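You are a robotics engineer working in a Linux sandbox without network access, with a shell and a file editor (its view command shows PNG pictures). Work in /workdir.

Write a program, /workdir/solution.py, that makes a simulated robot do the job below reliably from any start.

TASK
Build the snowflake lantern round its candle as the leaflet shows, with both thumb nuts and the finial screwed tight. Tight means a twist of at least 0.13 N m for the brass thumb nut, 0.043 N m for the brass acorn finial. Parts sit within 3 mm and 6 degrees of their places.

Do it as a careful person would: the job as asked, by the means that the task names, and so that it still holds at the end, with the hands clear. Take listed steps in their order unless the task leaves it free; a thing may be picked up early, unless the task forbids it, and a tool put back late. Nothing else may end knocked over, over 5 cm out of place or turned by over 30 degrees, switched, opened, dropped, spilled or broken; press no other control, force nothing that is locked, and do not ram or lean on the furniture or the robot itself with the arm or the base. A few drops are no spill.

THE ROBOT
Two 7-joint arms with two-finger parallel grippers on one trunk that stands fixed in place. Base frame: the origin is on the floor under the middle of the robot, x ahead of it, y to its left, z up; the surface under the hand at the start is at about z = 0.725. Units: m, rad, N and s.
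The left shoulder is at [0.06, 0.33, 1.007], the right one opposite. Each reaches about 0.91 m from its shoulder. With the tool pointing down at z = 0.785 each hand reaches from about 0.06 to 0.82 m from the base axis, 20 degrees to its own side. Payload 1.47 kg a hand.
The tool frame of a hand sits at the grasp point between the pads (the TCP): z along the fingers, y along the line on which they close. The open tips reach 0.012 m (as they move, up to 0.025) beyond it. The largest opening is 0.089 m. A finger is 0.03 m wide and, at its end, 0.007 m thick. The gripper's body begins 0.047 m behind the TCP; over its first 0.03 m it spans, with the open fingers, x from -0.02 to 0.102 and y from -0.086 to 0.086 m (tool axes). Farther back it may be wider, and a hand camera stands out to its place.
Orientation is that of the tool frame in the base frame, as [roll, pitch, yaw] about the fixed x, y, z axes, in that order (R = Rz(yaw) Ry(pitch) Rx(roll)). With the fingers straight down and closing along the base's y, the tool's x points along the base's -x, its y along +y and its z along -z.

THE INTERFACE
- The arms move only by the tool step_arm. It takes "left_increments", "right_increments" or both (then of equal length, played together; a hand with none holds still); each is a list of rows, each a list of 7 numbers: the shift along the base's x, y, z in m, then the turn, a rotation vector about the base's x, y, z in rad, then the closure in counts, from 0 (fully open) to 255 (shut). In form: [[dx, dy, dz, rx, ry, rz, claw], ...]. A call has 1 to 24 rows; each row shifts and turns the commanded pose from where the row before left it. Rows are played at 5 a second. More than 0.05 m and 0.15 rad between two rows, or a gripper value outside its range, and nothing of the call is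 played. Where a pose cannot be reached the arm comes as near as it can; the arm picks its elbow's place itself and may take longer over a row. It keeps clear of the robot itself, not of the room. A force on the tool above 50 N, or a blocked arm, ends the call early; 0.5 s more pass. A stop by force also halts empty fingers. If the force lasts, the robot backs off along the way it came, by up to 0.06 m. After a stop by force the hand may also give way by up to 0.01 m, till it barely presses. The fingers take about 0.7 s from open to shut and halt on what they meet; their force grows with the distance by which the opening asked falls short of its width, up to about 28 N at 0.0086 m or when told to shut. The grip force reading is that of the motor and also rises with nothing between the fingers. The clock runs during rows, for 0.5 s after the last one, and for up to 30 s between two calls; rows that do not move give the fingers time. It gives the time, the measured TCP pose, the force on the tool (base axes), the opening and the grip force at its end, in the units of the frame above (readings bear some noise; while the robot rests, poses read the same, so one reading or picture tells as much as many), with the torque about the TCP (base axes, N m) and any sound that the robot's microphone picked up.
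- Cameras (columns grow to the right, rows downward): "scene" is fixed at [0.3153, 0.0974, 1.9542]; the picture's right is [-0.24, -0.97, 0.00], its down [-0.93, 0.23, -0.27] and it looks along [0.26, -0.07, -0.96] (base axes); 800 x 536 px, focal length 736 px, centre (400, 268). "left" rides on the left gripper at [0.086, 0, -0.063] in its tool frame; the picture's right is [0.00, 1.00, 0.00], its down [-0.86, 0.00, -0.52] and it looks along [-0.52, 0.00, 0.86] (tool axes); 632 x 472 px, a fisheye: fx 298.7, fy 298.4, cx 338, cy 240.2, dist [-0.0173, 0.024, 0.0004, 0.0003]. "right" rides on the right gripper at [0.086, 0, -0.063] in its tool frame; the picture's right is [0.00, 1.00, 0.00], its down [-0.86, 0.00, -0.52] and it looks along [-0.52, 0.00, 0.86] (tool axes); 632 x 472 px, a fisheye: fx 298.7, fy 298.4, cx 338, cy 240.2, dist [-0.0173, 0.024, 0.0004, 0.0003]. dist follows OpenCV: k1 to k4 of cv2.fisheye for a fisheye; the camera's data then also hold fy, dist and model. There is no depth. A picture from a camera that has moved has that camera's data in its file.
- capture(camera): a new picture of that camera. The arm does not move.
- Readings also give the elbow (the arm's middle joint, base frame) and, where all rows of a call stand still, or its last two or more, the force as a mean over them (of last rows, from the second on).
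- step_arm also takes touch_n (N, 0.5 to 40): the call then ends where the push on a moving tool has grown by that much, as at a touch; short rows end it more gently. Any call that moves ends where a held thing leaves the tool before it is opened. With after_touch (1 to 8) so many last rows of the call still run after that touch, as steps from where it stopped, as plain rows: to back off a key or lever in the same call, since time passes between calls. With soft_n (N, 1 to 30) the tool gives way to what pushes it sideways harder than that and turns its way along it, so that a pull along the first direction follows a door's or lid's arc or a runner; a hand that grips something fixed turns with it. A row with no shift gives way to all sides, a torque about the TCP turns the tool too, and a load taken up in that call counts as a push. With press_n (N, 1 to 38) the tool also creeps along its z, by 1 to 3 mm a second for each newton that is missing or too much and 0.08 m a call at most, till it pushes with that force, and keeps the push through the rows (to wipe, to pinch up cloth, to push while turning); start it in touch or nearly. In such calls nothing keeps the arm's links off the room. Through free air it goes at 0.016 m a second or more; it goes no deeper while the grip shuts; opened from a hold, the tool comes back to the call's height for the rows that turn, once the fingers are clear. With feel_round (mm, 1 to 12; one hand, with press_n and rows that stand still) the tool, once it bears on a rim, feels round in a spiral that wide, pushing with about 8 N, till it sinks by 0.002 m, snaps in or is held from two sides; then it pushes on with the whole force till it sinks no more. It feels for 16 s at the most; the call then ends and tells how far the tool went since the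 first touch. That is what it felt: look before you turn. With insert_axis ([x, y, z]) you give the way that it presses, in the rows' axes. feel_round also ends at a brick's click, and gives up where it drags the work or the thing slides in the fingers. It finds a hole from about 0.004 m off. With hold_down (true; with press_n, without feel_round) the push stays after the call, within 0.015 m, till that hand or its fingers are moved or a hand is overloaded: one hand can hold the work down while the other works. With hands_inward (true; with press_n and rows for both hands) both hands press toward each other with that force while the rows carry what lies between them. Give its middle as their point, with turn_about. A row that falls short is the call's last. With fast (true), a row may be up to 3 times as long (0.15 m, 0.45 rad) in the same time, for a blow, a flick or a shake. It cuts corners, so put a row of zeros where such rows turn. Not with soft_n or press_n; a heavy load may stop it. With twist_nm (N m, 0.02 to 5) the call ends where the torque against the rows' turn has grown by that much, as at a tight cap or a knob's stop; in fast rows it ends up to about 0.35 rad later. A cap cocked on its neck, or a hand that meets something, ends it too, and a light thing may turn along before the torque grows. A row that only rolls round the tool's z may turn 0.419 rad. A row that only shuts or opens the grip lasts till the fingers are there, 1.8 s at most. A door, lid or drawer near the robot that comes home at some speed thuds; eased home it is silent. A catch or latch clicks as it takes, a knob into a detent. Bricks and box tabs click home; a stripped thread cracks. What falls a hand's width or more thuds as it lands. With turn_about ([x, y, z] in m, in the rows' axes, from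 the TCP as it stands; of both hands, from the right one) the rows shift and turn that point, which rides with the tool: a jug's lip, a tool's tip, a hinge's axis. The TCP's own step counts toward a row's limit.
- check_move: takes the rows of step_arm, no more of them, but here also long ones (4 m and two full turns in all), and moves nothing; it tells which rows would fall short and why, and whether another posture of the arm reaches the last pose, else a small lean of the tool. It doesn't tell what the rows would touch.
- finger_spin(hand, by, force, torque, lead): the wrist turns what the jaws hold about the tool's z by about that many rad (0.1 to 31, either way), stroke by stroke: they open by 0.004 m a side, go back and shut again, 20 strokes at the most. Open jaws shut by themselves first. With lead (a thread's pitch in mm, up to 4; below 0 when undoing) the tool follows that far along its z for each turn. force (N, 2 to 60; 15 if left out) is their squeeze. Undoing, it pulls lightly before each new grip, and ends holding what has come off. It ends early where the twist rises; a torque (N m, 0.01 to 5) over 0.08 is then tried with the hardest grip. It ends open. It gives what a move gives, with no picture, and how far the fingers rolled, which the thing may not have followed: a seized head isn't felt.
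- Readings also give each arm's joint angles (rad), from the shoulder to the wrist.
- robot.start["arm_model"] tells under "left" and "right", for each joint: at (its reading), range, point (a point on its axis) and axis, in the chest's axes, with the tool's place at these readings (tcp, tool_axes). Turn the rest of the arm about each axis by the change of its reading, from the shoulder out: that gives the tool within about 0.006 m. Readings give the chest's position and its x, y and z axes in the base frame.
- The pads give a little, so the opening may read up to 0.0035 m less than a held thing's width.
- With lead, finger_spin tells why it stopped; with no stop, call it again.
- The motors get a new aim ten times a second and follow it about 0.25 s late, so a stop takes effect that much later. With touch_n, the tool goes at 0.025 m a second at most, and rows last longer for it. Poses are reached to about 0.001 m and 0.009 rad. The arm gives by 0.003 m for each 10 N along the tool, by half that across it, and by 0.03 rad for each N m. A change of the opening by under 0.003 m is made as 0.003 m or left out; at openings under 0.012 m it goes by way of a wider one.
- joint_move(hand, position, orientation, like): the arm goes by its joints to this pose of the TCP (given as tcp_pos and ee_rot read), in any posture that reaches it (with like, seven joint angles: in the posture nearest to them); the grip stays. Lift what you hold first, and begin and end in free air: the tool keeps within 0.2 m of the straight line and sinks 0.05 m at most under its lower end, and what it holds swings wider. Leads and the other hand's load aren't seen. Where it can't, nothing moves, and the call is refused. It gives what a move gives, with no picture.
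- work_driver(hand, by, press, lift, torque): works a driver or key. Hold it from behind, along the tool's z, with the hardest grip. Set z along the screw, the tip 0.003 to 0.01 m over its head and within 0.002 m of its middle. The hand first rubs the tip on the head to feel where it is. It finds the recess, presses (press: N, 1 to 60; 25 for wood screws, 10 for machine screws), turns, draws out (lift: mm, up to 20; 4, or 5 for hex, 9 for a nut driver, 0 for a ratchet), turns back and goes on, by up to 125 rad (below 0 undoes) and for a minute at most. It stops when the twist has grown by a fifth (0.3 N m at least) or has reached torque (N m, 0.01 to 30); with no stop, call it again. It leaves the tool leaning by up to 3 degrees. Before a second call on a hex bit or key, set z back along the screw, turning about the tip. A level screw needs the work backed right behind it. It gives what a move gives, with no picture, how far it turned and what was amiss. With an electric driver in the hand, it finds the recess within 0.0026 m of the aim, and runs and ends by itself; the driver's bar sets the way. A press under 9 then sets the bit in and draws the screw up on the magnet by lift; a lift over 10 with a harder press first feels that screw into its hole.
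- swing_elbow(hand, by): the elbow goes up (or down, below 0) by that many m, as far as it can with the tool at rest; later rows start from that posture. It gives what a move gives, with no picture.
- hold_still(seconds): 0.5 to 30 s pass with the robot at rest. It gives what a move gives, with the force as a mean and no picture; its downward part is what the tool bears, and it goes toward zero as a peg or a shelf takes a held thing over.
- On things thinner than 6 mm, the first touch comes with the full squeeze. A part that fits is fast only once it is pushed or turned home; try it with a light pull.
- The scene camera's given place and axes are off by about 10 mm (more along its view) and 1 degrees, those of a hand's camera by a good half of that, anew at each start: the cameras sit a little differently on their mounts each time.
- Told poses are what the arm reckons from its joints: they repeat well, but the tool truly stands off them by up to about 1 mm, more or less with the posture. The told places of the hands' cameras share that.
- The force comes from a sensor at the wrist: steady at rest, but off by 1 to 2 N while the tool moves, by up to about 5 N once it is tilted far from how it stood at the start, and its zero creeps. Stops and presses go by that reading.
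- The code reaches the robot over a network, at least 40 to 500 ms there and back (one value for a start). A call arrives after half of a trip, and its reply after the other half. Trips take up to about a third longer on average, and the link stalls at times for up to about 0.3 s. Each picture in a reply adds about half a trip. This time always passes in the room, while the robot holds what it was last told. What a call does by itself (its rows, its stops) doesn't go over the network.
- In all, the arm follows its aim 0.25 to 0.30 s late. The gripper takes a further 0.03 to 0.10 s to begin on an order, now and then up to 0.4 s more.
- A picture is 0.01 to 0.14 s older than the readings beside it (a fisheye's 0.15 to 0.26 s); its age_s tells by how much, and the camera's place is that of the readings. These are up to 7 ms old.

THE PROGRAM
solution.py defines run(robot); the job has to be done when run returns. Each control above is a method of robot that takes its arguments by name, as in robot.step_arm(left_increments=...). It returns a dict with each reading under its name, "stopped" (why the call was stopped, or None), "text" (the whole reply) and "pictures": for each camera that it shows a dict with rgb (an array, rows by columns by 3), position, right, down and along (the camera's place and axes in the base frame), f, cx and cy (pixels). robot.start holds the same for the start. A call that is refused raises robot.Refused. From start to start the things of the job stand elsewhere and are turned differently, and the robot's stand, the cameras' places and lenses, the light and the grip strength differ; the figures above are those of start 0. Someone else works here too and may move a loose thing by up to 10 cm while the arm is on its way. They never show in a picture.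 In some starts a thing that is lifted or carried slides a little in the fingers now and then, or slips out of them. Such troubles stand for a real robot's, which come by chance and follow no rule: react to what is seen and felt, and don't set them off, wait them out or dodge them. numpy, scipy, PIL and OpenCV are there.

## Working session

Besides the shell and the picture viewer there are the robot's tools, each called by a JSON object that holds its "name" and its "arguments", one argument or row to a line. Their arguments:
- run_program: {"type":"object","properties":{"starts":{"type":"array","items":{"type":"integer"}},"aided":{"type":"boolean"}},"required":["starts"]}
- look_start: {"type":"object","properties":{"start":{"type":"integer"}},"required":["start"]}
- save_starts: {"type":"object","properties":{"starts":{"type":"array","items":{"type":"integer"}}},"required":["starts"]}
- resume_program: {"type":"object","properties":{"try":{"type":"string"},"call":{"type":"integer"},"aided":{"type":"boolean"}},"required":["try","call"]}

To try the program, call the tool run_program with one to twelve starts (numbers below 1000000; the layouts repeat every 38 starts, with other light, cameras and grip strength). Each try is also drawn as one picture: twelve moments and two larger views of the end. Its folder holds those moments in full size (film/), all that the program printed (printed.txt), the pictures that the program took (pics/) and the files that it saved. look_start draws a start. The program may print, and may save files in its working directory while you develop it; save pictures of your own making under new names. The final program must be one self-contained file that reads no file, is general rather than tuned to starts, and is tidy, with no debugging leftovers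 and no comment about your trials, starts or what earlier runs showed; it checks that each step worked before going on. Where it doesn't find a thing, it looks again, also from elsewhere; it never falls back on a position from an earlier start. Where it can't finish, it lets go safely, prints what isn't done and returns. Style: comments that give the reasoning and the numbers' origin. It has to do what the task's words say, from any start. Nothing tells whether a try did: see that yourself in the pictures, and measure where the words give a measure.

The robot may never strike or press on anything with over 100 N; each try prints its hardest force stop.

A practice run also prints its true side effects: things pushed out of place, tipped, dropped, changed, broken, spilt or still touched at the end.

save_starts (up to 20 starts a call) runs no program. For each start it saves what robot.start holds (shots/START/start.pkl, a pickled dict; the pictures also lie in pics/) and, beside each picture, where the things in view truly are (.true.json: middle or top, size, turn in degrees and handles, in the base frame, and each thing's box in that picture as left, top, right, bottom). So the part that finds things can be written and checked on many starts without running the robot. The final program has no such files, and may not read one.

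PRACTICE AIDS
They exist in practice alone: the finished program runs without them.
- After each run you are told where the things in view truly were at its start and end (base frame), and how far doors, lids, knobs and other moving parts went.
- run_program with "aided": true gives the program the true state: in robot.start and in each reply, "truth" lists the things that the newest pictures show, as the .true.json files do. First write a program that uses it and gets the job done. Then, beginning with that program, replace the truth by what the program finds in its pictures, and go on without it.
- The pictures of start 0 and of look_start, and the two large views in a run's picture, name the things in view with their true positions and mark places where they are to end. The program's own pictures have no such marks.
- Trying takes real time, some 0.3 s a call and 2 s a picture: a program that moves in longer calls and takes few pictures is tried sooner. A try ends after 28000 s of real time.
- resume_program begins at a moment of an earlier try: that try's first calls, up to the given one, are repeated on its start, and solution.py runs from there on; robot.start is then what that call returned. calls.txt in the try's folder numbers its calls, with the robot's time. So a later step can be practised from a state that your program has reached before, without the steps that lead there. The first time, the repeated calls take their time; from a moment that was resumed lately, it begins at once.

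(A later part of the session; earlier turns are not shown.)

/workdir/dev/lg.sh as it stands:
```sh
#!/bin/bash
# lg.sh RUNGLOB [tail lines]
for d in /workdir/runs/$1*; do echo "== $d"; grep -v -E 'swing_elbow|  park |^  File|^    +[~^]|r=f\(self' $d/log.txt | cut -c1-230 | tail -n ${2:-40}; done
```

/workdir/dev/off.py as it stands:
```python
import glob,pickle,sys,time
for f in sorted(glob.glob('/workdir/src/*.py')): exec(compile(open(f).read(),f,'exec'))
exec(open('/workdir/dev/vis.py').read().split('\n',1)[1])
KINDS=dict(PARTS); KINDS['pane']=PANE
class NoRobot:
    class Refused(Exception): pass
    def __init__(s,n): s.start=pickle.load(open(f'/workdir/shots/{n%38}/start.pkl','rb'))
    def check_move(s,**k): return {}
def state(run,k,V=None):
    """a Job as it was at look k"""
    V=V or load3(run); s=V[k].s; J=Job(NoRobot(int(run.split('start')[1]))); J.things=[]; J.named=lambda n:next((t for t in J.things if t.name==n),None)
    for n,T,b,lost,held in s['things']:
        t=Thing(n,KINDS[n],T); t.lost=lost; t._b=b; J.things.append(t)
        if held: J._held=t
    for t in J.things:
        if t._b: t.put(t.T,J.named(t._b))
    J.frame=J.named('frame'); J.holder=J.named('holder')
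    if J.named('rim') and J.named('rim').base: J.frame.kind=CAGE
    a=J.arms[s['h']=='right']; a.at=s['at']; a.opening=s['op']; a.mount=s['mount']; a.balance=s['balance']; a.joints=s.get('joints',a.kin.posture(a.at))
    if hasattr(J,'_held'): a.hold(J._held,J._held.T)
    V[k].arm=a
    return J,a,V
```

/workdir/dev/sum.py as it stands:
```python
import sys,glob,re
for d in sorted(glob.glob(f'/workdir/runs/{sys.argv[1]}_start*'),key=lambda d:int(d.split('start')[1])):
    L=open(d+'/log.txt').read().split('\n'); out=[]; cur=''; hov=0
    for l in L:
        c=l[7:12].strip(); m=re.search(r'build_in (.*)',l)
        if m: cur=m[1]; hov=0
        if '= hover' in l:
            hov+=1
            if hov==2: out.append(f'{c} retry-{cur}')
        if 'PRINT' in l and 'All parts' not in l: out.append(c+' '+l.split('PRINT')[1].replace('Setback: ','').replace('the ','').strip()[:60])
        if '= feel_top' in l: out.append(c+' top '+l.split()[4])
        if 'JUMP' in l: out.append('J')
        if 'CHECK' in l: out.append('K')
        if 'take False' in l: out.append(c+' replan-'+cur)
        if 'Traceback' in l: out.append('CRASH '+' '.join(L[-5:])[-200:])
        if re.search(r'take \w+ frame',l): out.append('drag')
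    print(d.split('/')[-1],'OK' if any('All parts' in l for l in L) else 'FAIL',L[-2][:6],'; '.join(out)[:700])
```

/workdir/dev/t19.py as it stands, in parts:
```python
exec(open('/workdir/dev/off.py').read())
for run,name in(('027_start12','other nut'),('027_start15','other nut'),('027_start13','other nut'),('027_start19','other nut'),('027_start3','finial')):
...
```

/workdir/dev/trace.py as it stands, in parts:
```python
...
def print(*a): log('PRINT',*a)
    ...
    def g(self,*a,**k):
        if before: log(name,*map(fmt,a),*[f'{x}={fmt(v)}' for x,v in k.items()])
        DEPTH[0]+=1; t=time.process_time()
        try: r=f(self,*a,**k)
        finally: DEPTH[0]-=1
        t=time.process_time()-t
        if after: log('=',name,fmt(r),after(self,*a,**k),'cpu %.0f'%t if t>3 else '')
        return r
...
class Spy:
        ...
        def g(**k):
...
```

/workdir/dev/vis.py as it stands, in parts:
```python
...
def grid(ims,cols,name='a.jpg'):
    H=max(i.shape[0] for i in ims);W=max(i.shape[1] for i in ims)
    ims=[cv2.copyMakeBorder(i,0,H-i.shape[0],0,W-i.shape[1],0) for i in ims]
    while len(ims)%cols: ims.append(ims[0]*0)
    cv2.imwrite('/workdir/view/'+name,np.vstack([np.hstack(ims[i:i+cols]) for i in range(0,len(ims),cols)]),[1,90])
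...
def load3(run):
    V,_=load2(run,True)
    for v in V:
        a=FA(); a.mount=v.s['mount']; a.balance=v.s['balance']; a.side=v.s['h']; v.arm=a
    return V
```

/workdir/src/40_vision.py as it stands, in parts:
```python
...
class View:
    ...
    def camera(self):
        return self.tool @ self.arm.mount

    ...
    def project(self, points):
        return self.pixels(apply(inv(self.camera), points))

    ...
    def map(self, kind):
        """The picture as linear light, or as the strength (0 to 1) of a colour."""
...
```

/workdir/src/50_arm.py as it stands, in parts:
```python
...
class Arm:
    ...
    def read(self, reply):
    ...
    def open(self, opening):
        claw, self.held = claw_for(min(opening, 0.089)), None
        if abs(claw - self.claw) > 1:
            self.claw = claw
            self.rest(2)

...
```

```bash
cd /workdir; python dev/sum.py 027; python dev/sum.py 025; cat dev/vis.py | head -90
```

```text
027_start1 FAIL 1212.1 drag; c136 top -0.0004; c242 rim slipped out of fingers; c319 frame has not been found; c401 frame has not been found; c480 frame has not been found; J; c560 frame has not been found; c638 frame has not been found; J; c719 frame has not been found; c721 Not built in: rim, nut, other nut, roof, finial
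027_start3 FAIL  986.8 c133 retry-pane; c188 retry-pane; c397 finial is not where it was; c426 no way to bring finial to its place; c426 no way to bring finial to its place; c426 no way to bring finial to its place; c426 no way to bring finial to its place; c426 no way to bring finial to its place; c426 no way to bring finial to its place; c428 Not built in: finial
027_start8 FAIL  562.0 c133 top -0.0004; c221 retry-pane; c237 top -0.0003; c302 a move is out of reach of right arm; c303 no free way for right arm; c303 no free way for right arm; c303 no free way for right arm; c303 no free way for right arm; c303 no free way for right arm; c303 no free way for right arm; c303 Not built in: other nut, roof, finial
027_start12 FAIL  780.8 c167 retry-pane; c304 no way to bring other nut to its place; c304 no way to bring other nut to its place; c304 no way to bring other nut to its place; c304 no way to bring other nut to its place; c304 no way to bring other nut to its place; c304 no way to bring other nut to its place; c304 no way to bring other nut to its place; c306 Not built in: other nut, roof, finial
027_start13 FAIL  804.5 c73 replan-candle; c76 replan-candle; c188 retry-pane; c266 other nut slipped out of fingers; c341 other nut slipped out of fingers; c377 replan-other nut; c377 no way to bring other nut to its place; c377 no way to bring other nut to its place; c377 no way to bring other nut to its place; c377 no way to bring other nut to its place; c377 no way to bring other nut to its place; c377 no way to bring other nut to its place; c379 Not built in: other nut, roof, finial
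027_start14 FAIL  906.6 c96 replan-candle; c185 retry-pane; c252 top -0.0007; c268 rim slipped out of fingers; c400 a move is out of reach of left arm; c402 no free way for left arm; c403 no free way for left arm; c404 no free way for left arm; c405 no free way for left arm; c406 no free way for left arm; c407 no free way for left arm; c410 Not built in: roof, finial
027_start15 FAIL  762.2 c70 replan-candle; c74 replan-candle; c104 replan-candle; c134 retry-candle; c263 top -0.0001; c308 nut slipped out of fingers; c379 no way to bring other nut to its place; c379 no way to bring other nut to its place; c379 no way to bring other nut to its place; c379 no way to bring other nut to its place; c379 no way to bring other nut to its place; c379 no way to bring other nut to its place; c379 no way to bring other nut to its place; c381 Not built in: other nut, roof, finial
027_start16 OK 1242.9 drag; c114 replan-candle; c169 retry-pane; c208 retry-pane; c358 replan-other nut
027_start17 OK 1360.7 c97 retry-candle; c165 retry-pane; c203 retry-pane; c264 rim slipped out of fingers; c309 no free way for left arm; c339 rim slipped out of fingers; c404 retry-rim; c580 replan-finial; c607 a move is out of reach of left arm
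027_start18 OK 1132.0 J; c162 retry-pane; c392 replan-finial
027_start19 FAIL  954.2 c124 replan-candle; c180 top -0.0006; c207 retry-pane; c241 retry-pane; c310 top -0.0000; c384 other nut is not where it was; c434 other nut slipped out of fingers; c470 replan-other nut; c470 no way to bring other nut to its place; c470 no way to bring other nut to its place; c470 no way to bring other nut to its place; c470 no way to bring other nut to its place; c470 no way to bring other nut to its place; c473 Not built in: nut, other nut, roof, finial
027_start20 FAIL  919.8 c161 retry-pane; c235 retry-pane; c366 retry-roof; c371 no free way for left arm; c371 no free way for left arm; c371 no free way for left arm; c371 no free way for left arm; c371 no free way for left arm; c371 no free way for left arm; c371 no free way for left arm; c374 Not built in: finial
025_start0 FAIL  652.9 c231 rim slipped out of fingers; c276 rim slipped out of fingers; c321 rim slipped out of fingers; c322 a move is out of reach of right arm; c323 a move is out of reach of right arm; c324 a move is out of reach of right arm; c325 a move is out of reach of right arm; c326 a move is out of reach of right arm
025_start1 FAIL  559.7 drag; c157 retry-pane; c287 pane does not go into its seat; c293 pane met something on its way down; c298 pane met something on its way down; c303 pane met something on its way down; c308 pane met something on its way down; c313 pane met something on its way down; c318 pane met something on its way down; c323 pane met something on its way down
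025_start2 FAIL 1190.5 c104 retry-candle; c196 retry-pane; c430 replan-finial
025_start3 FAIL  c84 Not found: other nut; c124 no free way for left arm; c169 Left out a viewpoint: no free way for left arm; c171 Left out a viewpoint: no free way for left arm; c203 Not found: other nut; c248 no free way for left arm; c249 no free way for left arm; c266 Left out a viewpoint: no free way for left arm; c325 Left out a viewpoint: no free way for left arm; c338 Not found: other nut; c372 retry-pane; CRASH     share, full = COLOURS[kind]                   ~~~~~~~^^^^^^ KeyError: 'glass'  
025_start4 FAIL 1263.6 c104 replan-candle; c331 nut slipped out of fingers; c466 replan-finial
025_start5 FAIL 1141.6 c407 replan-finial
025_start6 FAIL 1304.0 c336 roof is not where it was; c432 replan-finial
025_start7 FAIL 1239.9 c134 retry-pane; c195 retry-pane; c339 replan-nut; c439 replan-finial
025_start8 FAIL  c83 Not found: other nut; c153 retry-candle; c242 retry-pane; c275 retry-pane; c423 pane does not go into its seat; c428 pane met something on its way down; c518 Not found: other nut; CRASH     share, full = COLOURS[kind]                   ~~~~~~~^^^^^^ KeyError: 'glass'  
025_start9 FAIL 1246.3 c99 replan-candle; c274 retry-rim; c368 replan-other nut; c480 replan-finial
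025_start10 FAIL 1473.7 c93 candle slipped out of fingers; c151 retry-candle; c209 retry-pane; c245 retry-pane; c383 nut did not come tight; c464 roof slipped out of fingers; c555 replan-finial
025_start11 FAIL 1501.9 c201 retry-pane; c243 replan-nut; c270 replan-nut; c331 replan-other nut; c397 retry-roof; c476 replan-finial
for f in ('10_geom','20_parts','30_kin','40_vision','45_find'): exec(open(f'/workdir/src/{f}.py').read())
import pickle,sys,time
from scipy.optimize import least_squares
class FA:
    def __init__(s): s.mount=MOUNT.copy(); s.balance=np.ones(3)
def mkview(arm,pic,p,e,op):
    arm.at=pose(p,Rotation.from_euler('xyz',e).as_matrix()); arm.opening=op; return View(pic,arm)
def wb(views):
    c=np.concatenate([v.raw[60:300:4,150:520:4].reshape(-1,3) for v in views]).astype(float)
    c=c[(c.min(1)>90)&(c.max(1)<245)&(c.max(1)/c.min(1).clip(1)<1.3)]; return np.median(c.mean(1,keepdims=True)/c,0)
def load(run,arms=None):
    S=pickle.load(open(f'/workdir/runs/{run}/shots.pkl','rb')); arms=arms or {'left':FA(),'right':FA()}
    V=[mkview(arms[s['h']],s['pic'],s['p'],s['e'],s['op']) for s in S]
    for v,s in zip(V,S): v.s=s
    for a in arms.values():
        w=[v for v in V if v.arm is a]
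        if w: a.balance=wb(w)
    return V,arms
def overlay(v,items,sc=2,all_edges=False,crop=None,gam=1):
    im=cv2.resize((255*(v.raw[...,::-1]/255.)**gam).astype('u1'),None,fx=sc,fy=sc,interpolation=cv2.INTER_CUBIC)
    for shape,T in items:
        eye=apply(inv(T),v.camera[:3,3])
        i=np.flatnonzero(shape.depth(eye,shape.points)>.998) if all_edges else shape.outline(eye)[0]
        for a,b in v.project(apply(T,shape.points[i])): cv2.circle(im,(int(round((a+.5)*sc-.5)),int(round((b+.5)*sc-.5))),1 if sc>2 else 0,(0,255,0),-1)
    if crop: im=im[int(crop[1]*sc):int(crop[3]*sc),int(crop[0]*sc):int(crop[2]*sc)]
    return im
def grid(ims,cols,name='a.jpg'):
    H=max(i.shape[0] for i in ims);W=max(i.shape[1] for i in ims)
    ims=[cv2.copyMakeBorder(i,0,H-i.shape[0],0,W-i.shape[1],0) for i in ims]
    while len(ims)%cols: ims.append(ims[0]*0)
    cv2.imwrite('/workdir/view/'+name,np.vstack([np.hstack(ims[i:i+cols]) for i in range(0,len(ims),cols)]),[1,90])
def rect(v,T,o,ex,ey,xr,yr,ppm=20,gr=2,gam=.6):
    xs=np.arange(xr[0],xr[1],1/ppm); ys=np.arange(yr[1],yr[0],-1/ppm); X,Y=np.meshgrid(xs,ys)
    uv=v.project(apply(T,(np.array(o,float)+X[...,None]*ex+Y[...,None]*ey)*1e-3)).astype('f4')
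    im=cv2.remap(v.raw[...,::-1].copy(),uv[...,0],uv[...,1],cv2.INTER_CUBIC); im=(255*(im/255.)**gam).astype('u1')
    for x in np.arange(np.ceil(xr[0]/gr)*gr,xr[1],gr):
        u=int(round((x-xr[0])*ppm)); cv2.putText(im,'%g'%x,(u-8,12),0,.35,(255,0,0),1)
        for y in np.arange(np.ceil(yr[0]/gr)*gr,yr[1],gr):
            w=int(round((yr[1]-y)*ppm)); cv2.circle(im,(u,w),1,(0,255,0),-1); cv2.putText(im,'%g'%y,(0,w+4),0,.35,(255,0,0),1)
    return im
X,Y,Z=np.eye(3)
from scipy.spatial import cKDTree
def geofit(f,G,sig,colour,views,T,spread,reaches=(14,8,5,3,2,2),spacing=.002,per_view=0.3):
    keys=list(G); G=dict(G); G0=dict(G); nk=len(keys); sig=np.array(sig,float); x=np.zeros(6); PV=[np.zeros(3) for v in views]
    for it,reach in enumerate(reaches):
        sh=Shape(f(G),spacing); dP=np.array([(Shape(f({**G,k:G[k]+.01}),counts=sh.counts).points-sh.points)/.01 for k in keys]); tree=cKDTree(sh.points)
        ms=[v.edges(sh,colour,shifted(T@nudge(x),pv),reach) for v,pv in zip(views,PV)]; ii=[tree.query(m[0])[1] for m in ms]
        g1=np.array([G[k]-G0[k] for k in keys])
        def res(z): return np.concatenate([((v.project(apply(shifted(T@nudge(z[nk:nk+6]),z[nk+6+3*j:][:3]),m[0]+np.tensordot(z[:nk]*1e3-g1,dP[:,i],1)))-m[1])*m[2]).sum(1) for j,(v,m,i) in enumerate(zip(views,ms,ii))])
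        z=settle(res,np.r_[g1*MM,x,np.concatenate(PV)],np.r_[sig*MM*(it>0),spread,np.full(3*len(views),per_view*MM)],max(.5,reach/2.5))
        G={k:G0[k]+z[j]*1e3 for j,k in enumerate(keys)}; x=z[nk:nk+6]; PV=list(z[nk+6:].reshape(-1,3))
    r=res(z); T=T@nudge(x); print(colour,{k:round(float(v),2) for k,v in G.items()},(T[:3,3]*1e3).round(1),round(np.degrees(yaw_of(T)),1),'med',np.median(abs(r)).round(2),len(r),sum(m[3] for m in ms),(np.array(PV)*1e3).round(1).tolist())
    return G,T,Shape(f(G),.001)
def load2(run,keep=False):
    if '/' not in run: run='/workdir/runs/'+run
    f=open(run+'/shots.pkl','rb'); V=[]; arms={'left':FA(),'right':FA()}
    while True:
        try: s=pickle.load(f)
        except EOFError: break
        s['pic']['rgb']=cv2.imdecode(s['pic']['rgb'],1); a=arms[s['h']]; a.side=s['h']; a.at=s['at']; a.opening=s['op']; v=View(s['pic'],a); v.s=s; V.append(v)
        if keep: a.mount=s['mount']; a.balance=s['balance']
    if not keep:
        for a in arms.values():
            w=[v for v in V if v.arm is a]
            if w: a.balance=wb(w)
    return V,arms
def small(v,sc=.5,t=None):
    im=cv2.resize(v.raw[...,::-1],None,fx=sc,fy=sc,interpolation=cv2.INTER_AREA); cv2.putText(im,t or '',(5,15),0,.5,(0,255,255),1); return im
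import glob
SURV=sorted(glob.glob('/workdir/runs/02[012]_*'))
def truths(V):
    T={}
    for v in V:
        for t in v.s['truth']: T[t['name'].split()[-1],tuple(np.round(t['centre'],2))]=t
    out=[]
    for (n,c),t in T.items():
        if not any(m==n and np.linalg.norm(np.subtract(u['centre'],t['centre']))<.01 for m,u in out): out.append((n,t))
    return out
def load3(run):
    V,_=load2(run,True)
    for v in V:
        a=FA(); a.mount=v.s['mount']; a.balance=v.s['balance']; a.side=v.s['h']; v.arm=a
    return V
```

View /workdir/start0/pics/000_scene.png

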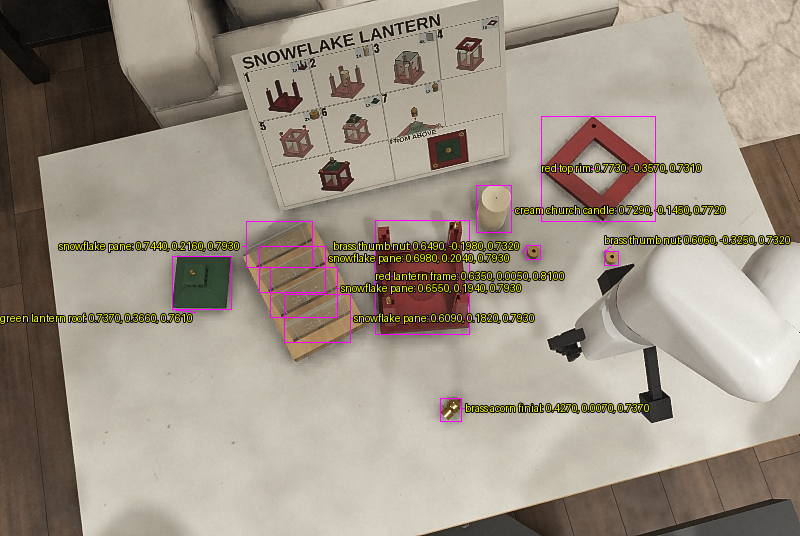

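```bash
cd /workdir; bash dev/lg.sh 027_start20 45 | head -40; grep -n -E "candle" runs/027_start15/log.txt | cut -c1-200 | head -30; grep -n -E "candle" runs/027_start13/log.txt | cut -c1-200 | head -14
```

```text
== /workdir/runs/027_start20
 884.5 c353    look 45 left <0.4539 -0.1130 0.9747 y-93.1 t0.1>
 884.5 c353    = see_in_hand None grasp [-1.3, -0.1, 66.2] tilt 0.5  ttilt 1 err [-1.0, 0.3, -5.8] yaw 0.1 
 884.5 c353    = see 0.0062 frame <0.4518 -0.1099 0.7250 y85.4 t0.0> ttilt 0 err [-0.2, 0.1, -6.0] yaw 0.4 
 884.5 c353   = bring <0.0000 0.0000 0.1499 y0.0 t0.0>  
 884.5 c353   set_in left <0.4518 -0.1099 0.8749 y85.4 t0.0> 0.0081 0.0014
 892.1 c359    = hover True <0.4523 -0.1123 0.9544 y-94.8 t0.5> 
 895.0 c360    = lower False (0.0090)<0.4524 -0.1125 0.9458 y-94.8 t0.5>[ 0.8 -0.2 -0.3] foot 0.8796 
 896.5 c361     STOP in row 4 (left hand): the force on the tool changed by as much [0.4526, -0.112, 0.9444] [0.6, -0.3, -0.7] [0.11, 0.12, -0.02] {}
 896.5 c361    = lower True (0.0090)<0.4526 -0.1120 0.9444 y-94.8 t0.5>[ 0.6 -0.3 -0.7] foot 0.8782 
 897.8 c363    look 46 left <0.4515 -0.1123 0.9552 y-94.8 t0.5>
 897.8 c363    = see_in_hand None grasp [-2.1, -0.1, 66.1] tilt 0.4  ttilt 0 err [-0.7, 0.9, -5.2] yaw 0.3 
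 901.3 c366    = hover True <0.4523 -0.1116 0.9543 y-94.8 t0.5> 
 904.2 c367    = lower False (0.0090)<0.4524 -0.1115 0.9453 y-94.8 t0.6>[ 0.5 -0.4 -0.5] foot 0.8792 
 906.6 c368     STOP in row 9 (left hand): the force on the tool changed by as much [0.4525, -0.1114, 0.9408] [0.5, -0.3, 1.2] [0.09, 0.03, -0.01] {}
 906.6 c368    = lower True (0.0090)<0.4525 -0.1114 0.9408 y-94.8 t0.4>[ 0.5 -0.3  1.2] foot 0.8747 
 909.3 c370  build_in finial
 909.3 c370   take left finial <0.4994 0.3262 0.7567 y-170.3 t31.5>
 910.8 c371  PRINT Setback: no free way for the left arm
 910.8 c371  recover
 910.8 c371  build_in finial
 910.8 c371   take left finial <0.4994 0.3262 0.7567 y-170.3 t31.5>
 910.8 c371  PRINT Setback: no free way for the left arm
 910.8 c371  recover
 910.8 c371  build_in finial
 910.8 c371   take left finial <0.4994 0.3262 0.7567 y-170.3 t31.5>
 910.8 c371  PRINT Setback: no free way for the left arm
 910.8 c371  recover
 910.8 c371  build_in finial
 910.8 c371   take left finial <0.4994 0.3262 0.7567 y-170.3 t31.5>
 910.8 c371  PRINT Setback: no free way for the left arm
 910.8 c371  recover
 910.8 c371  build_in finial
 910.8 c371   take left finial <0.4994 0.3262 0.7567 y-170.3 t31.5>
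 910.8 c371  PRINT Setback: no free way for the left arm
 910.8 c371  recover
 910.8 c371  build_in finial
 910.8 c371   take left finial <0.4994 0.3262 0.7567 y-170.3 t31.5>
 910.8 c371  PRINT Setback: no free way for the left arm
 910.8 c371  recover
18:  50.3 c30    = enter True candle <0.4180 -0.2850 0.7250 y0.0 t0.0> ttilt 0 err [-1.0, 5.0, -0.5] yaw 32.0 
36: 117.3 c66   build_in candle
37: 117.3 c66    take left candle <0.4199 -0.2819 0.8118 y-119.8 t17.2>
40: 123.1 c70      = enter True candle <0.3698 -0.2738 0.7250 y0.0 t0.0> ttilt 0 err [8.8, -3.8, -0.5] yaw 30.0 
41: 123.1 c70     = see 0.0495 candle <0.3698 -0.2738 0.7250 y0.0 t0.0> ttilt 0 err [8.8, -3.8, -0.5] yaw 30.0 
43: 123.1 c70    take left candle <0.3698 -0.2738 0.8124 y-152.8 t0.0>
47: 127.2 c74      = enter True candle <0.3453 -0.2651 0.7250 y0.0 t0.0> ttilt 0 err [-0.7, -1.1, -0.5] yaw 30.0 
48: 127.2 c74     = see 0.0260 candle <0.3453 -0.2651 0.7250 y0.0 t0.0> ttilt 0 err [-0.7, -1.1, -0.5] yaw 30.0 
50: 127.2 c74    take left candle <0.3453 -0.2651 0.8124 y-154.4 t0.0>
53: 129.0 c77     = see 0.0003 candle <0.3451 -0.2652 0.7250 y0.0 t0.0> ttilt 0 err [-0.9, -1.2, -0.5] yaw 30.0 
55: 130.5 c79     = see 0.0012 candle <0.3462 -0.2648 0.7250 y0.0 t0.0> ttilt 0 err [0.2, -0.8, -0.5] yaw 30.0 
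62: 157.7 c96    take right candle <0.3451 -0.0603 0.8124 y163.4 t0.0>
66: 171.7 c104    = see 0.0630 candle <0.3470 -0.0599 0.7250 y0.0 t0.0> ttilt 0 err [1.0, 0.1, -0.5] yaw 0.0 
68: 171.7 c104   take right candle <0.3470 -0.0599 0.8124 y163.3 t0.0>
71: 174.1 c107    = see 0.0002 candle <0.3469 -0.0601 0.7250 y0.0 t0.0> ttilt 0 err [0.9, -0.1, -0.5] yaw 0.0 
73: 175.6 c109    = see 0.0008 candle <0.3476 -0.0603 0.7250 y0.0 t0.0> ttilt 0 err [1.6, -0.3, -0.5] yaw 0.0 
18:  50.3 c30    = enter True candle <0.6993 -0.1498 0.7250 y0.0 t0.0> ttilt 0 err [-0.7, -1.8, -0.5] yaw -4.0 
37: 125.9 c69   build_in candle
38: 125.9 c69    take right candle <0.6993 -0.1498 0.8124 y-74.3 t0.0>
41: 130.7 c73      = enter True candle <0.6659 -0.1343 0.7250 y0.0 t0.0> ttilt 0 err [22.9, -9.3, -0.5] yaw -13.0 
42: 130.7 c73     = see 0.0369 candle <0.6659 -0.1343 0.7250 y0.0 t0.0> ttilt 0 err [22.9, -9.3, -0.5] yaw -13.0 
44: 130.7 c73    take right candle <0.6659 -0.1343 0.8124 y-72.1 t0.0>
47: 132.3 c76      = enter True candle <0.6097 -0.1119 0.7250 y0.0 t0.0> ttilt 0 err [-0.3, -0.9, -0.5] yaw -14.0 
48: 132.3 c76     = see 0.0605 candle <0.6097 -0.1119 0.7250 y0.0 t0.0> ttilt 0 err [-0.3, -0.9, -0.5] yaw -14.0 
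50: 132.3 c76    take right candle <0.6097 -0.1119 0.8124 y-68.4 t0.0>
53: 134.1 c79     = see 0.0012 candle <0.6094 -0.1107 0.7250 y0.0 t0.0> ttilt 0 err [-0.6, 0.3, -0.5] yaw -14.0 
55: 135.7 c81     = see 0.0001 candle <0.6094 -0.1106 0.7250 y0.0 t0.0> ttilt 0 err [-0.6, 0.4, -0.5] yaw -14.0 
```

```bash
cd /workdir; for s in 16 17 19 20; do echo == $s; awk '/build_in pane/{p=1} /build_in rim/{p=0} p' runs/027_start$s/log.txt | grep -E "build_in|hover|lower|see |take |feel" | cut -c1-170 | awk '{$1="";print}' | head -60 | grep -B3 -A8 -E "foot 0.8[0-9]" | head -24; done
```

```text
== 16
 c154 = take True op 0.0029
 c157 = see 0.0010 frame <0.5378 0.0209 0.7250 y83.4 t0.0> ttilt 0 err [1.8, -0.1, -12.0] yaw 0.4
 c160 = hover True <0.5313 -0.0342 1.0207 y-6.3 t0.5>
 c162 = lower True (0.0340)<0.5311 -0.0341 0.9899 y-6.3 t0.5>[ 0.3 0. -1. ] foot 0.8687
 c169 = hover True <0.5304 -0.0350 1.0211 y-6.6 t0.2>
 c171 = lower False (0.0340)<0.5306 -0.0349 0.9860 y-6.6 t0.2>[ 0.3 -0.2 -0.9] foot 0.8648
 c173 = lower False (0.1158,0.0040,8)<0.5301 -0.0349 0.8695 y-6.6 t0.2>[ 0.3 0.1 -0.9] foot 0.7483
 c174 = lower True (0.0090)<0.5305 -0.0351 0.8665 y-6.6 t0.2>[ 0.5 -0.4 0. ] foot 0.7453
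 c176 build_in pane
 c176 take left pane <0.6585 0.1856 0.8521 y-98.7 t0.0>
 c180 = see 0.0026 holder <0.6357 0.1911 0.7250 y81.1 t0.0> ttilt 0 err [1.7, 2.1, -0.0] yaw 0.1
 c182 = see 0.0015 holder <0.6346 0.1901 0.7250 y81.1 t0.0> ttilt 0 err [0.6, 1.1, -0.0] yaw 0.1
 c189 = take True op 0.0029
 c193 = see 0.0010 frame <0.5373 0.0213 0.7250 y83.5 t0.0> ttilt 0 err [1.3, 0.3, -12.0] yaw 0.5
 c199 = hover True <0.5938 0.0152 1.0215 y83.9 t0.5>
 c201 = lower True (0.0340)<0.5939 0.0147 0.9901 y83.9 t0.5>[ 0.3 -0.5 -1.3] foot 0.8691
 c208 = hover True <0.5924 0.0146 1.0213 y83.4 t0.1>
 c210 = lower False (0.0340)<0.5928 0.0148 0.9859 y83.3 t0.2>[ 0.3 0. -1.5] foot 0.8649
 c212 = lower False (0.1159,0.0040,8)<0.5917 0.0146 0.8699 y83.3 t0.1>[ 0.3 -0.5 -1.1] foot 0.7489
 c213 = lower True (0.0090)<0.5926 0.0143 0.8662 y83.3 t0.2>[ 0.3 -0.1 0.3] foot 0.7452
 c215 build_in pane
 c215 take left pane <0.6109 0.1938 0.8521 y81.1 t0.0>
 c219 = see 0.0019 holder <0.6342 0.1891 0.7250 y80.7 t0.0> ttilt 0 err [0.2, 0.1, -0.0] yaw -0.3
 c221 = see 0.0009 holder <0.6350 0.1891 0.7250 y80.7 t0.0> ttilt 0 err [1.0, 0.1, -0.0] yaw -0.3
== 17
 c120 = take True op 0.0027
 c124 = see 0.0027 frame <0.4641 -0.0136 0.7250 y-13.4 t0.0> ttilt 0 err [1.1, 1.4, -12.0] yaw -0.4
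 c126 = hover True <0.5179 -0.0274 1.0207 y-103.2 t0.6>
 c128 = lower False (0.0340)<0.5179 -0.0280 0.9862 y-103.2 t0.6>[-0.9 0.2 -0.7] foot 0.8650
 c130 = lower False (0.1160,0.0040,8)<0.5178 -0.0280 0.8696 y-103.2 t0.6>[-2. 0.6 0.1] foot 0.7484
 c131 = lower True (0.0090)<0.5178 -0.0280 0.8664 y-103.2 t0.5>[-0.6 -0.1 0.2] foot 0.7452
 c133 build_in pane
 c133 take left pane <0.5871 0.2316 0.8521 y67.7 t0.0>
 c139 = see 0.0017 holder <0.5634 0.2402 0.7250 y67.8 t0.0> ttilt 0 err [-0.6, 0.2, -0.0] yaw -0.2
 c141 = see 0.0017 holder <0.5644 0.2393 0.7250 y68.0 t0.0> ttilt 0 err [0.4, -0.7, -0.0] yaw 0.0
 c150 = take True op 0.0027
 c153 = see 0.0013 frame <0.4632 -0.0139 0.7250 y-13.5 t0.0> ttilt 0 err [0.2, 1.1, -12.0] yaw -0.5
 c159 = hover True <0.4502 -0.0683 1.0207 y-13.5 t0.3>
 c161 = lower True (0.0340)<0.4508 -0.0684 0.9907 y-13.5 t0.3>[-1. -0.1 0.3] foot 0.8697
 c165 = hover True <0.4491 -0.0676 1.0210 y-14.0 t0.3>
 c167 = lower False (0.0340)<0.4493 -0.0677 0.9858 y-14.0 t0.3>[ 0. -0.3 -0.4] foot 0.8648
 c169 = lower False (0.1158,0.0040,8)<0.4489 -0.0680 0.8705 y-13.9 t0.3>[-0.2 -1.1 -0.4] foot 0.7495
 c170 = lower True (0.0090)<0.4488 -0.0682 0.8658 y-13.9 t0.3>[-0.5 -0.4 0.9] foot 0.7448
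 c172 build_in pane
 c172 take left pane <0.5421 0.2483 0.8521 y68.0 t0.0>
 c176 = see 0.0011 holder <0.5639 0.2397 0.7250 y67.8 t0.0> ttilt 0 err [-0.1, -0.3, -0.0] yaw -0.2
 c178 = see 0.0004 holder <0.5636 0.2395 0.7250 y67.8 t0.0> ttilt 0 err [-0.4, -0.5, -0.0] yaw -0.2
 c187 = take True op 0.0027
 c190 = see 0.0002 frame <0.4632 -0.0140 0.7250 y-13.5 t0.0> ttilt 0 err [1.2, 1.0, -12.0] yaw 0.5
== 19
 c163 = take True op 0.0029
 c167 = see 0.0012 frame <0.5688 -0.0461 0.7250 y118.8 t0.0> ttilt 0 err [0.8, -0.1, -12.0] yaw -0.2
 c170 = hover True <0.5196 -0.0737 1.0212 y-61.3 t0.4>
 c172 = lower False (0.0340)<0.5195 -0.0737 0.9865 y-61.3 t0.4>[ 0.2 -0.3 -1.1] foot 0.8652
 c174 = lower True (0.1162,0.0040,8)<0.5191 -0.0737 0.8736 y-61.4 t0.2>[-0.2 0.3 -0.1] foot 0.7523
 c174 feel_top left pane <0.5197 -0.0731 0.7450 y118.8 t0.0>
 c179 = lower True (0.0240)<0.5195 -0.0734 0.8934 y-61.4 t0.3>[-0.1 0. 0.4]
 c180 = feel_top -0.0006
 c181 build_in pane
 c181 take left pane <0.6619 0.1497 0.8521 y-94.2 t0.0>
 c185 = see 0.0034 holder <0.6381 0.1544 0.7250 y85.5 t0.0> ttilt 0 err [0.1, 1.4, 0.0] yaw -0.5
 c187 = see 0.0006 holder <0.6386 0.1545 0.7250 y85.6 t0.0> ttilt 0 err [0.6, 1.5, 0.0] yaw -0.4
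 c196 = take True op 0.0029
 c199 = see 0.0006 frame <0.5684 -0.0465 0.7250 y118.8 t0.0> ttilt 0 err [0.4, -0.5, -12.0] yaw -0.2
 c202 = hover True <0.5408 0.0027 1.0217 y-151.3 t0.2>
 c204 = lower True (0.0340)<0.5408 0.0030 0.9924 y-151.3 t0.2>[1.4 0.3 0.4] foot 0.8708
 c207 = hover True <0.5417 0.0034 1.0220 y-151.3 t0.3>
 c209 = lower False (0.0340)<0.5421 0.0037 0.9869 y-151.3 t0.3>[ 0.6 0. -0.7] foot 0.8653
 c211 = lower False (0.1163,0.0040,8)<0.5421 0.0031 0.8696 y-151.3 t0.3>[ 0.9 0.1 -0.9] foot 0.7480
 c212 = lower True (0.0090)<0.5423 0.0031 0.8669 y-151.3 t0.2>[0.4 0.1 0.7] foot 0.7453
 c214 build_in pane
 c214 take left pane <0.6205 0.1537 0.8517 y84.9 t11.9>
 c220 = see 0.0025 holder <0.6380 0.1521 0.7250 y85.6 t0.0> ttilt 0 err [-0.0, -0.9, 0.0] yaw -0.4
 c222 = see 0.0003 holder <0.6381 0.1524 0.7250 y85.6 t0.0> ttilt 0 err [0.1, -0.6, 0.0] yaw -0.4
== 20
 c115 = take True op 0.0029
 c119 = see 0.0019 frame <0.4517 -0.1114 0.7250 y87.0 t0.0> ttilt 0 err [-1.3, -0.4, -12.0] yaw 0.0
 c122 = hover True <0.4483 -0.1674 1.0217 y-3.2 t0.5>
 c124 = lower False (0.0340)<0.4484 -0.1678 0.9866 y-3.2 t0.5>[ 0.1 -0.3 -0.7] foot 0.8650
 c126 = lower False (0.1160,0.0040,8)<0.4481 -0.1678 0.8709 y-3.2 t0.5>[ 0.2 -0.4 -0.5] foot 0.7493
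 c127 = lower True (0.0090)<0.4481 -0.1679 0.8668 y-3.2 t0.4>[ 0.3 -0.2 0.8] foot 0.7452
 c129 build_in pane
 c129 take left pane <0.5478 0.1547 0.8521 y60.1 t0.0>
 c134 = see 0.0013 holder <0.5279 0.1677 0.7250 y60.1 t0.0> ttilt 0 err [-0.1, -1.3, -0.0] yaw 0.1
 c136 = see 0.0011 holder <0.5270 0.1671 0.7250 y60.1 t0.0> ttilt 0 err [-1.0, -1.9, -0.0] yaw 0.1
 c145 = take True op 0.0029
 c149 = see 0.0017 frame <0.4528 -0.1118 0.7250 y87.3 t0.0> ttilt 0 err [-0.2, -0.8, -12.0] yaw 0.3
 c155 = hover True <0.5100 -0.1128 1.0202 y-92.9 t0.3>
 c157 = lower True (0.0340)<0.5098 -0.1128 0.9896 y-92.9 t0.2>[ 0.3 -0.3 -0.3] foot 0.8688
 c161 = hover True <0.5077 -0.1146 1.0212 y-92.4 t0.4>
 c162 = lower True (0.0340)<0.5079 -0.1143 1.0136 y-92.4 t0.4>[0. 0.1 0.3] foot 0.8928
 c166 = hover True <0.5089 -0.1127 1.0210 y-92.9 t0.2>
 c168 = lower False (0.0340)<0.5095 -0.1121 0.9860 y-92.9 t0.2>[ 0.3 -0.4 -0.4] foot 0.8652
 c170 = lower False (0.1162,0.0040,8)<0.5092 -0.1126 0.8689 y-92.9 t0.2>[-0.2 -0.2 -0.9] foot 0.7481
 c171 = lower True (0.0090)<0.5092 -0.1125 0.8658 y-92.9 t0.2>[-0.1 -0.3 0.7] foot 0.7450
 c173 build_in pane
 c173 take right pane <0.5061 0.1791 0.8521 y60.1 t0.0>
 c180 = see 0.0018 holder <0.5278 0.1685 0.7250 y60.2 t0.0> ttilt 0 err [-0.2, -0.5, -0.0] yaw 0.2
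 c182 = see 0.0010 holder <0.5278 0.1676 0.7250 y60.3 t0.0> ttilt 0 err [-0.2, -1.4, -0.0] yaw 0.3
```

```bash
cd /workdir; for s in 12 15 13 19 3; do echo == $s; grep -E "enter .*(nut|leaflet|finial)|see .*(nut|finial)|take .*(nut|finial)|PRINT" runs/027_start$s/log.txt | uniq -f2 | cut -c1-175 | awk '{$1="";print}' | tail -n 16; done; grep -h -o -E "(nut|grasp).*ttilt (1[0-9][0-9]|[6-9][0-9])" runs/02[57]*/log.txt | grep nut | cut -c1-100 | head
```

```text
== 12
 c29 = enter True leaflet <0.8780 -0.0980 0.7250 y0.0 t0.0> ttilt 0 err [-4.0, 1.0, 2.0] yaw 0.0
 c29 = enter True finial <0.4158 0.1334 0.7348 y168.2 t85.3> ttilt 85 err [-2.8, 1.3, -0.6] yaw 0.2
 c29 = enter True nut <0.6329 -0.3341 0.7250 y0.0 t0.0> ttilt 0 err [0.9, -1.1, 0.1] yaw -8.0
 c29 = enter True other nut <0.8446 -0.3496 0.7250 y0.0 t0.0> ttilt 0 err [-0.4, -1.6, 0.1] yaw 36.0
 c273 take right nut <0.6329 -0.3341 0.7534 y29.6 t0.0>
 c277 = see 0.0023 nut <0.6320 -0.3320 0.7250 y0.0 t0.0> ttilt 0 err [0.0, 1.0, 0.1] yaw -8.0
 c279 = see 0.0005 nut <0.6319 -0.3324 0.7250 y0.0 t0.0> ttilt 0 err [-0.1, 0.6, 0.1] yaw -8.0
 c304 PRINT Setback: no way to bring the other nut to its place
 c306 PRINT Not built in: other nut, roof, finial
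== 15
 c30 = enter True finial <0.5859 0.2668 0.7348 y-95.6 t85.3> ttilt 85 err [1.1, 0.8, -0.6] yaw 0.4
 c30 = enter True nut <0.7067 -0.2523 0.7250 y0.0 t0.0> ttilt 0 err [1.7, -3.3, 0.1] yaw 14.0
 c30 = enter True other nut <0.5201 -0.2879 0.7250 y0.0 t0.0> ttilt 0 err [-0.9, 4.1, 0.1] yaw 38.0
 c292 take right nut <0.7067 -0.2523 0.7534 y-143.2 t0.0>
 c297 = see 0.0036 nut <0.7045 -0.2495 0.7250 y0.0 t0.0> ttilt 0 err [-0.5, -0.5, 0.1] yaw 14.0
 c299 = see 0.0018 nut <0.7062 -0.2488 0.7250 y0.0 t0.0> ttilt 0 err [1.2, 0.2, 0.1] yaw 14.0
 c308 PRINT Setback: the nut slipped out of the fingers
 c336 = enter True leaflet <0.8600 -0.2660 0.7250 y-8.0 t0.0>notruth
 c336 = enter True finial <0.5852 0.2653 0.7348 y-94.4 t85.3> ttilt 85 err [0.7, -0.7, -0.6] yaw 1.6
 c336 = enter True nut <0.5215 -0.2919 0.7250 y0.0 t0.0> ttilt 0 err [0.5, 0.1, 0.1] yaw 38.0
 c336 = enter True other nut <0.7448 -0.2712 0.7250 y0.0 t0.0> ttilt 180 err [-0.2, -0.2, 0.1] yaw -44.0
 c336 take right nut <0.5215 -0.2919 0.7534 y-115.3 t0.0>
 c345 = see 0.0008 nut <0.5220 -0.2913 0.7250 y0.0 t0.0> ttilt 0 err [1.0, 0.7, 0.1] yaw 38.0
 c347 = see 0.0001 nut <0.5220 -0.2914 0.7250 y0.0 t0.0> ttilt 0 err [1.0, 0.6, 0.1] yaw 38.0
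 c379 PRINT Setback: no way to bring the other nut to its place
 c381 PRINT Not built in: other nut, roof, finial
== 13
 c295 = enter True nut <0.7139 -0.0764 0.7250 y0.0 t0.0> ttilt 0 err [-0.1, -0.4, 0.1] yaw -41.0
 c295 = enter True other nut <0.7432 -0.0345 0.7250 y0.0 t0.0> ttilt 0 err [-0.8, -0.5, 0.1] yaw 5.0
 c295 take right nut <0.7139 -0.0764 0.7534 y-98.8 t0.0>
 c304 = see 0.0004 nut <0.7141 -0.0767 0.7250 y0.0 t0.0> ttilt 0 err [0.1, -0.7, 0.1] yaw -41.0
 c306 = see 0.0002 nut <0.7141 -0.0765 0.7250 y0.0 t0.0> ttilt 0 err [0.1, -0.5, 0.1] yaw -41.0
 c326 take right other nut <0.7428 -0.0379 0.7568 y-96.6 t31.5>
 c330 = see 0.0006 other nut <0.7437 -0.0347 0.7250 y0.0 t0.0> ttilt 0 err [-0.3, -0.7, 0.1] yaw 5.0
 c332 = see 0.0005 other nut <0.7436 -0.0343 0.7250 y0.0 t0.0> ttilt 0 err [-0.4, -0.3, 0.1] yaw 5.0
 c341 PRINT Setback: the other nut slipped out of the fingers
 c369 = enter True leaflet <0.9260 -0.0020 0.7250 y0.0 t0.0>notruth
 c369 = enter True finial <0.7281 0.3992 0.7348 y-138.9 t85.3> ttilt 85 err [-1.3, -0.3, -0.6] yaw -0.9
 c369 = enter True other nut <0.7654 -0.0457 0.7250 y0.0 t0.0> ttilt 90 err [1.4, 0.3, -3.9] yaw -1.0
 c369 take right other nut <0.7665 -0.0443 0.7558 y52.0 t17.2>
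 c377 = see 0.0206 other nut <0.7563 -0.0459 0.7353 y2.3 t90.0> ttilt 90 err [-0.6, 0.4, -0.7] yaw 1.3
 c377 PRINT Setback: no way to bring the other nut to its place
 c379 PRINT Not built in: other nut, roof, finial
== 19
 c412 = enter True leaflet <0.8780 -0.0500 0.7250 y0.0 t0.0> ttilt 0 err [-1.0, 0.0, 2.0] yaw 0.0
 c412 = enter True finial <0.4969 0.4011 0.7348 y-42.5 t85.3> ttilt 85 err [-0.0, -0.8, -0.6] yaw 1.5
 c412 = enter True nut <0.3796 -0.3437 0.7250 y0.0 t0.0> ttilt 0 err [-0.4, 0.3, 0.1] yaw -17.0
 c412 = enter True other nut <0.4312 -0.2108 0.7250 y0.0 t0.0> ttilt 0 err [-0.8, 0.2, 0.1] yaw -30.0
 c412 take left other nut <0.4312 -0.2108 0.7534 y-145.5 t0.0>
 c420 = see 0.0010 other nut <0.4321 -0.2113 0.7250 y0.0 t0.0> ttilt 0 err [0.1, -0.3, 0.1] yaw -30.0
 c422 = see 0.0003 other nut <0.4323 -0.2111 0.7250 y0.0 t0.0> ttilt 0 err [0.3, -0.1, 0.1] yaw -30.0
 c434 PRINT Setback: the other nut slipped out of the fingers
 c462 = enter True leaflet <0.8780 -0.0500 0.7250 y0.0 t0.0> ttilt 0 err [-1.0, 0.0, 2.0] yaw 0.0
 c462 = enter True finial <0.4968 0.4016 0.7348 y-43.5 t85.3> ttilt 85 err [-0.3, -0.5, -0.6] yaw 0.5
 c462 = enter True nut <0.3794 -0.3443 0.7250 y0.0 t0.0> ttilt 0 err [-0.6, -0.3, 0.1] yaw -17.0
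 c462 = enter True other nut <0.4433 -0.2095 0.7250 y0.0 t0.0> ttilt 90 err [0.3, 0.5, -3.9] yaw -2.0
 c462 take left other nut <0.4433 -0.2095 0.7534 y-144.6 t0.0>
 c470 = see 0.0210 other nut <0.4369 -0.2099 0.7353 y1.5 t90.0> ttilt 90 err [1.0, 0.3, -0.7] yaw -0.5
 c470 PRINT Setback: no way to bring the other nut to its place
 c473 PRINT Not built in: nut, other nut, roof, finial
== 3
 c29 = enter True nut <0.4749 -0.0166 0.7250 y0.0 t0.0> ttilt 0 err [-1.1, -1.6, 0.1] yaw -29.0
 c29 = enter True other nut <0.3817 -0.1021 0.7250 y0.0 t0.0> ttilt 0 err [0.7, -2.1, 0.1] yaw 2.0
 c297 take left nut <0.4749 -0.0166 0.7534 y-99.9 t0.0>
 c304 = see 0.0020 nut <0.4761 -0.0151 0.7250 y0.0 t0.0> ttilt 0 err [0.1, -0.1, 0.1] yaw -29.0
 c306 = see 0.0003 nut <0.4758 -0.0150 0.7250 y0.0 t0.0> ttilt 0 err [-0.2, -0.0, 0.1] yaw -29.0
 c329 take left other nut <0.3817 -0.1021 0.7534 y-23.4 t0.0>
 c333 = see 0.0019 other nut <0.3815 -0.1002 0.7250 y0.0 t0.0> ttilt 0 err [0.5, -0.2, 0.1] yaw 2.0
 c335 = see 0.0003 other nut <0.3812 -0.1002 0.7250 y0.0 t0.0> ttilt 0 err [0.2, -0.2, 0.1] yaw 2.0
 c391 take left finial <0.7091 0.1526 0.7573 y0.1 t0.0>
 c395 = see 0.0027 finial <0.6864 0.1502 0.7348 y-0.3 t85.3> ttilt 85 err [-0.6, 0.1, -0.6] yaw -0.3
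 c397 = enter False finial <0.6864 0.1502 0.7348 y-0.3 t85.3> ttilt 85 err [-57.6, 81.1, -0.6] yaw -1.3
 c397 PRINT Setback: the finial is not where it was
 c426 = enter True leaflet <0.8780 0.1540 0.7250 y0.0 t0.0>notruth
 c426 = enter True finial <0.7777 0.0578 0.7348 y148.7 t85.3> ttilt 85 err [-1.6, -1.3, -0.6] yaw -32.3
 c426 PRINT Setback: no way to bring the finial to its place
 c428 PRINT Not built in: finial
nut <0.7654 -0.0457 0.7250 y0.0 t0.0> ttilt 90
nut <0.7563 -0.0459 0.7353 y2.3 t90.0> ttilt 90
nut <0.7448 -0.2712 0.7250 y0.0 t0.0> ttilt 180
nut <0.4433 -0.2095 0.7250 y0.0 t0.0> ttilt 90
nut <0.4369 -0.2099 0.7353 y1.5 t90.0> ttilt 90
```

```bash
cd /workdir; ls runs/027_start3 runs/027_start3/film; cat runs/027_start3/printed.txt | tail -30 | cut -c1-250
```

```text
runs/027_start3:
calls.txt
film
film.png
log.txt
pics
printed.txt
shots.pkl
solution.py

runs/027_start3/film:
00_0s.png
01_31s.png
02_80s.png
03_107s.png
04_137s.png
05_192s.png
06_248s.png
07_349s.png
08_436s.png
09_540s.png
10_929s.png
11_987s.png
```

```bash
cd /workdir; cat > dev/t20.py <<'E'
exec(open('/workdir/dev/off.py').read())
ims=[]
def crop(v,p,r=.02,n=300):
    uv=v.project(np.array(p)); d=np.linalg.norm(v.camera[:3,3]-p); h=int(r/d*300)
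    x,y=map(int,uv); im=v.raw[max(0,y-h):y+h,max(0,x-h):x+h,::-1]
    return cv2.resize(im,(n,n),interpolation=cv2.INTER_CUBIC)
for run in ('027_start19','027_start13','027_start15','027_start12'):
    V=load3(run); got=[]
    for k,v in enumerate(V):
        for t in v.s['truth'] or []:
            if 'nut' in t['name'] and t['centre'][2]<.8:
                p=np.array(t['centre']); d=np.linalg.norm(v.camera[:3,3]-p); uv=v.project(p)
                if 30<uv[0]<600 and 30<uv[1]<420: got.append((d,k,t['tilt'],p,t))
    seen=set()
    for d,k,tilt,p,t in sorted(got,key=lambda g:g[0]):
        if tilt not in seen:
            seen.add(tilt); im=crop(V[k],p); cv2.putText(im,f'{run[4:]} {k} t{tilt} d{d:.2f}',(5,15),0,.5,(0,0,255),1); ims.append(im); print(t)
grid(ims,4)
E
python dev/t20.py | cut -c1-300
```

```text
{'name': 'brass thumb nut', 'centre': [0.432, -0.211, 0.732], 'size': [0.021, 0.021, 0.014], 'yaw': -60.0, 'tilt': 0, 'foot_top_z': [0.725, 0.739]}
{'name': 'brass thumb nut', 'centre': [0.443, -0.21, 0.736], 'size': [0.021, 0.021, 0.014], 'yaw': -88.0, 'tilt': 90, 'foot_top_z': [0.722, 0.749]}
{'name': 'brass thumb nut', 'centre': [0.744, -0.034, 0.732], 'size': [0.021, 0.021, 0.014], 'yaw': -5.0, 'tilt': 0, 'foot_top_z': [0.725, 0.739]}
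{'name': 'brass thumb nut', 'centre': [0.764, -0.046, 0.736], 'size': [0.021, 0.021, 0.014], 'yaw': 91.0, 'tilt': 90, 'foot_top_z': [0.724, 0.747]}
{'name': 'brass thumb nut', 'centre': [0.521, -0.292, 0.732], 'size': [0.021, 0.021, 0.014], 'yaw': -38.0, 'tilt': 0, 'foot_top_z': [0.725, 0.739]}
{'name': 'brass thumb nut', 'centre': [0.745, -0.271, 0.732], 'size': [0.021, 0.021, 0.014], 'yaw': -136.0, 'tilt': 180, 'foot_top_z': [0.725, 0.739]}
{'name': 'brass thumb nut', 'centre': [0.632, -0.333, 0.732], 'size': [0.021, 0.021, 0.014], 'yaw': 98.0, 'tilt': 0, 'foot_top_z': [0.725, 0.739]}
```

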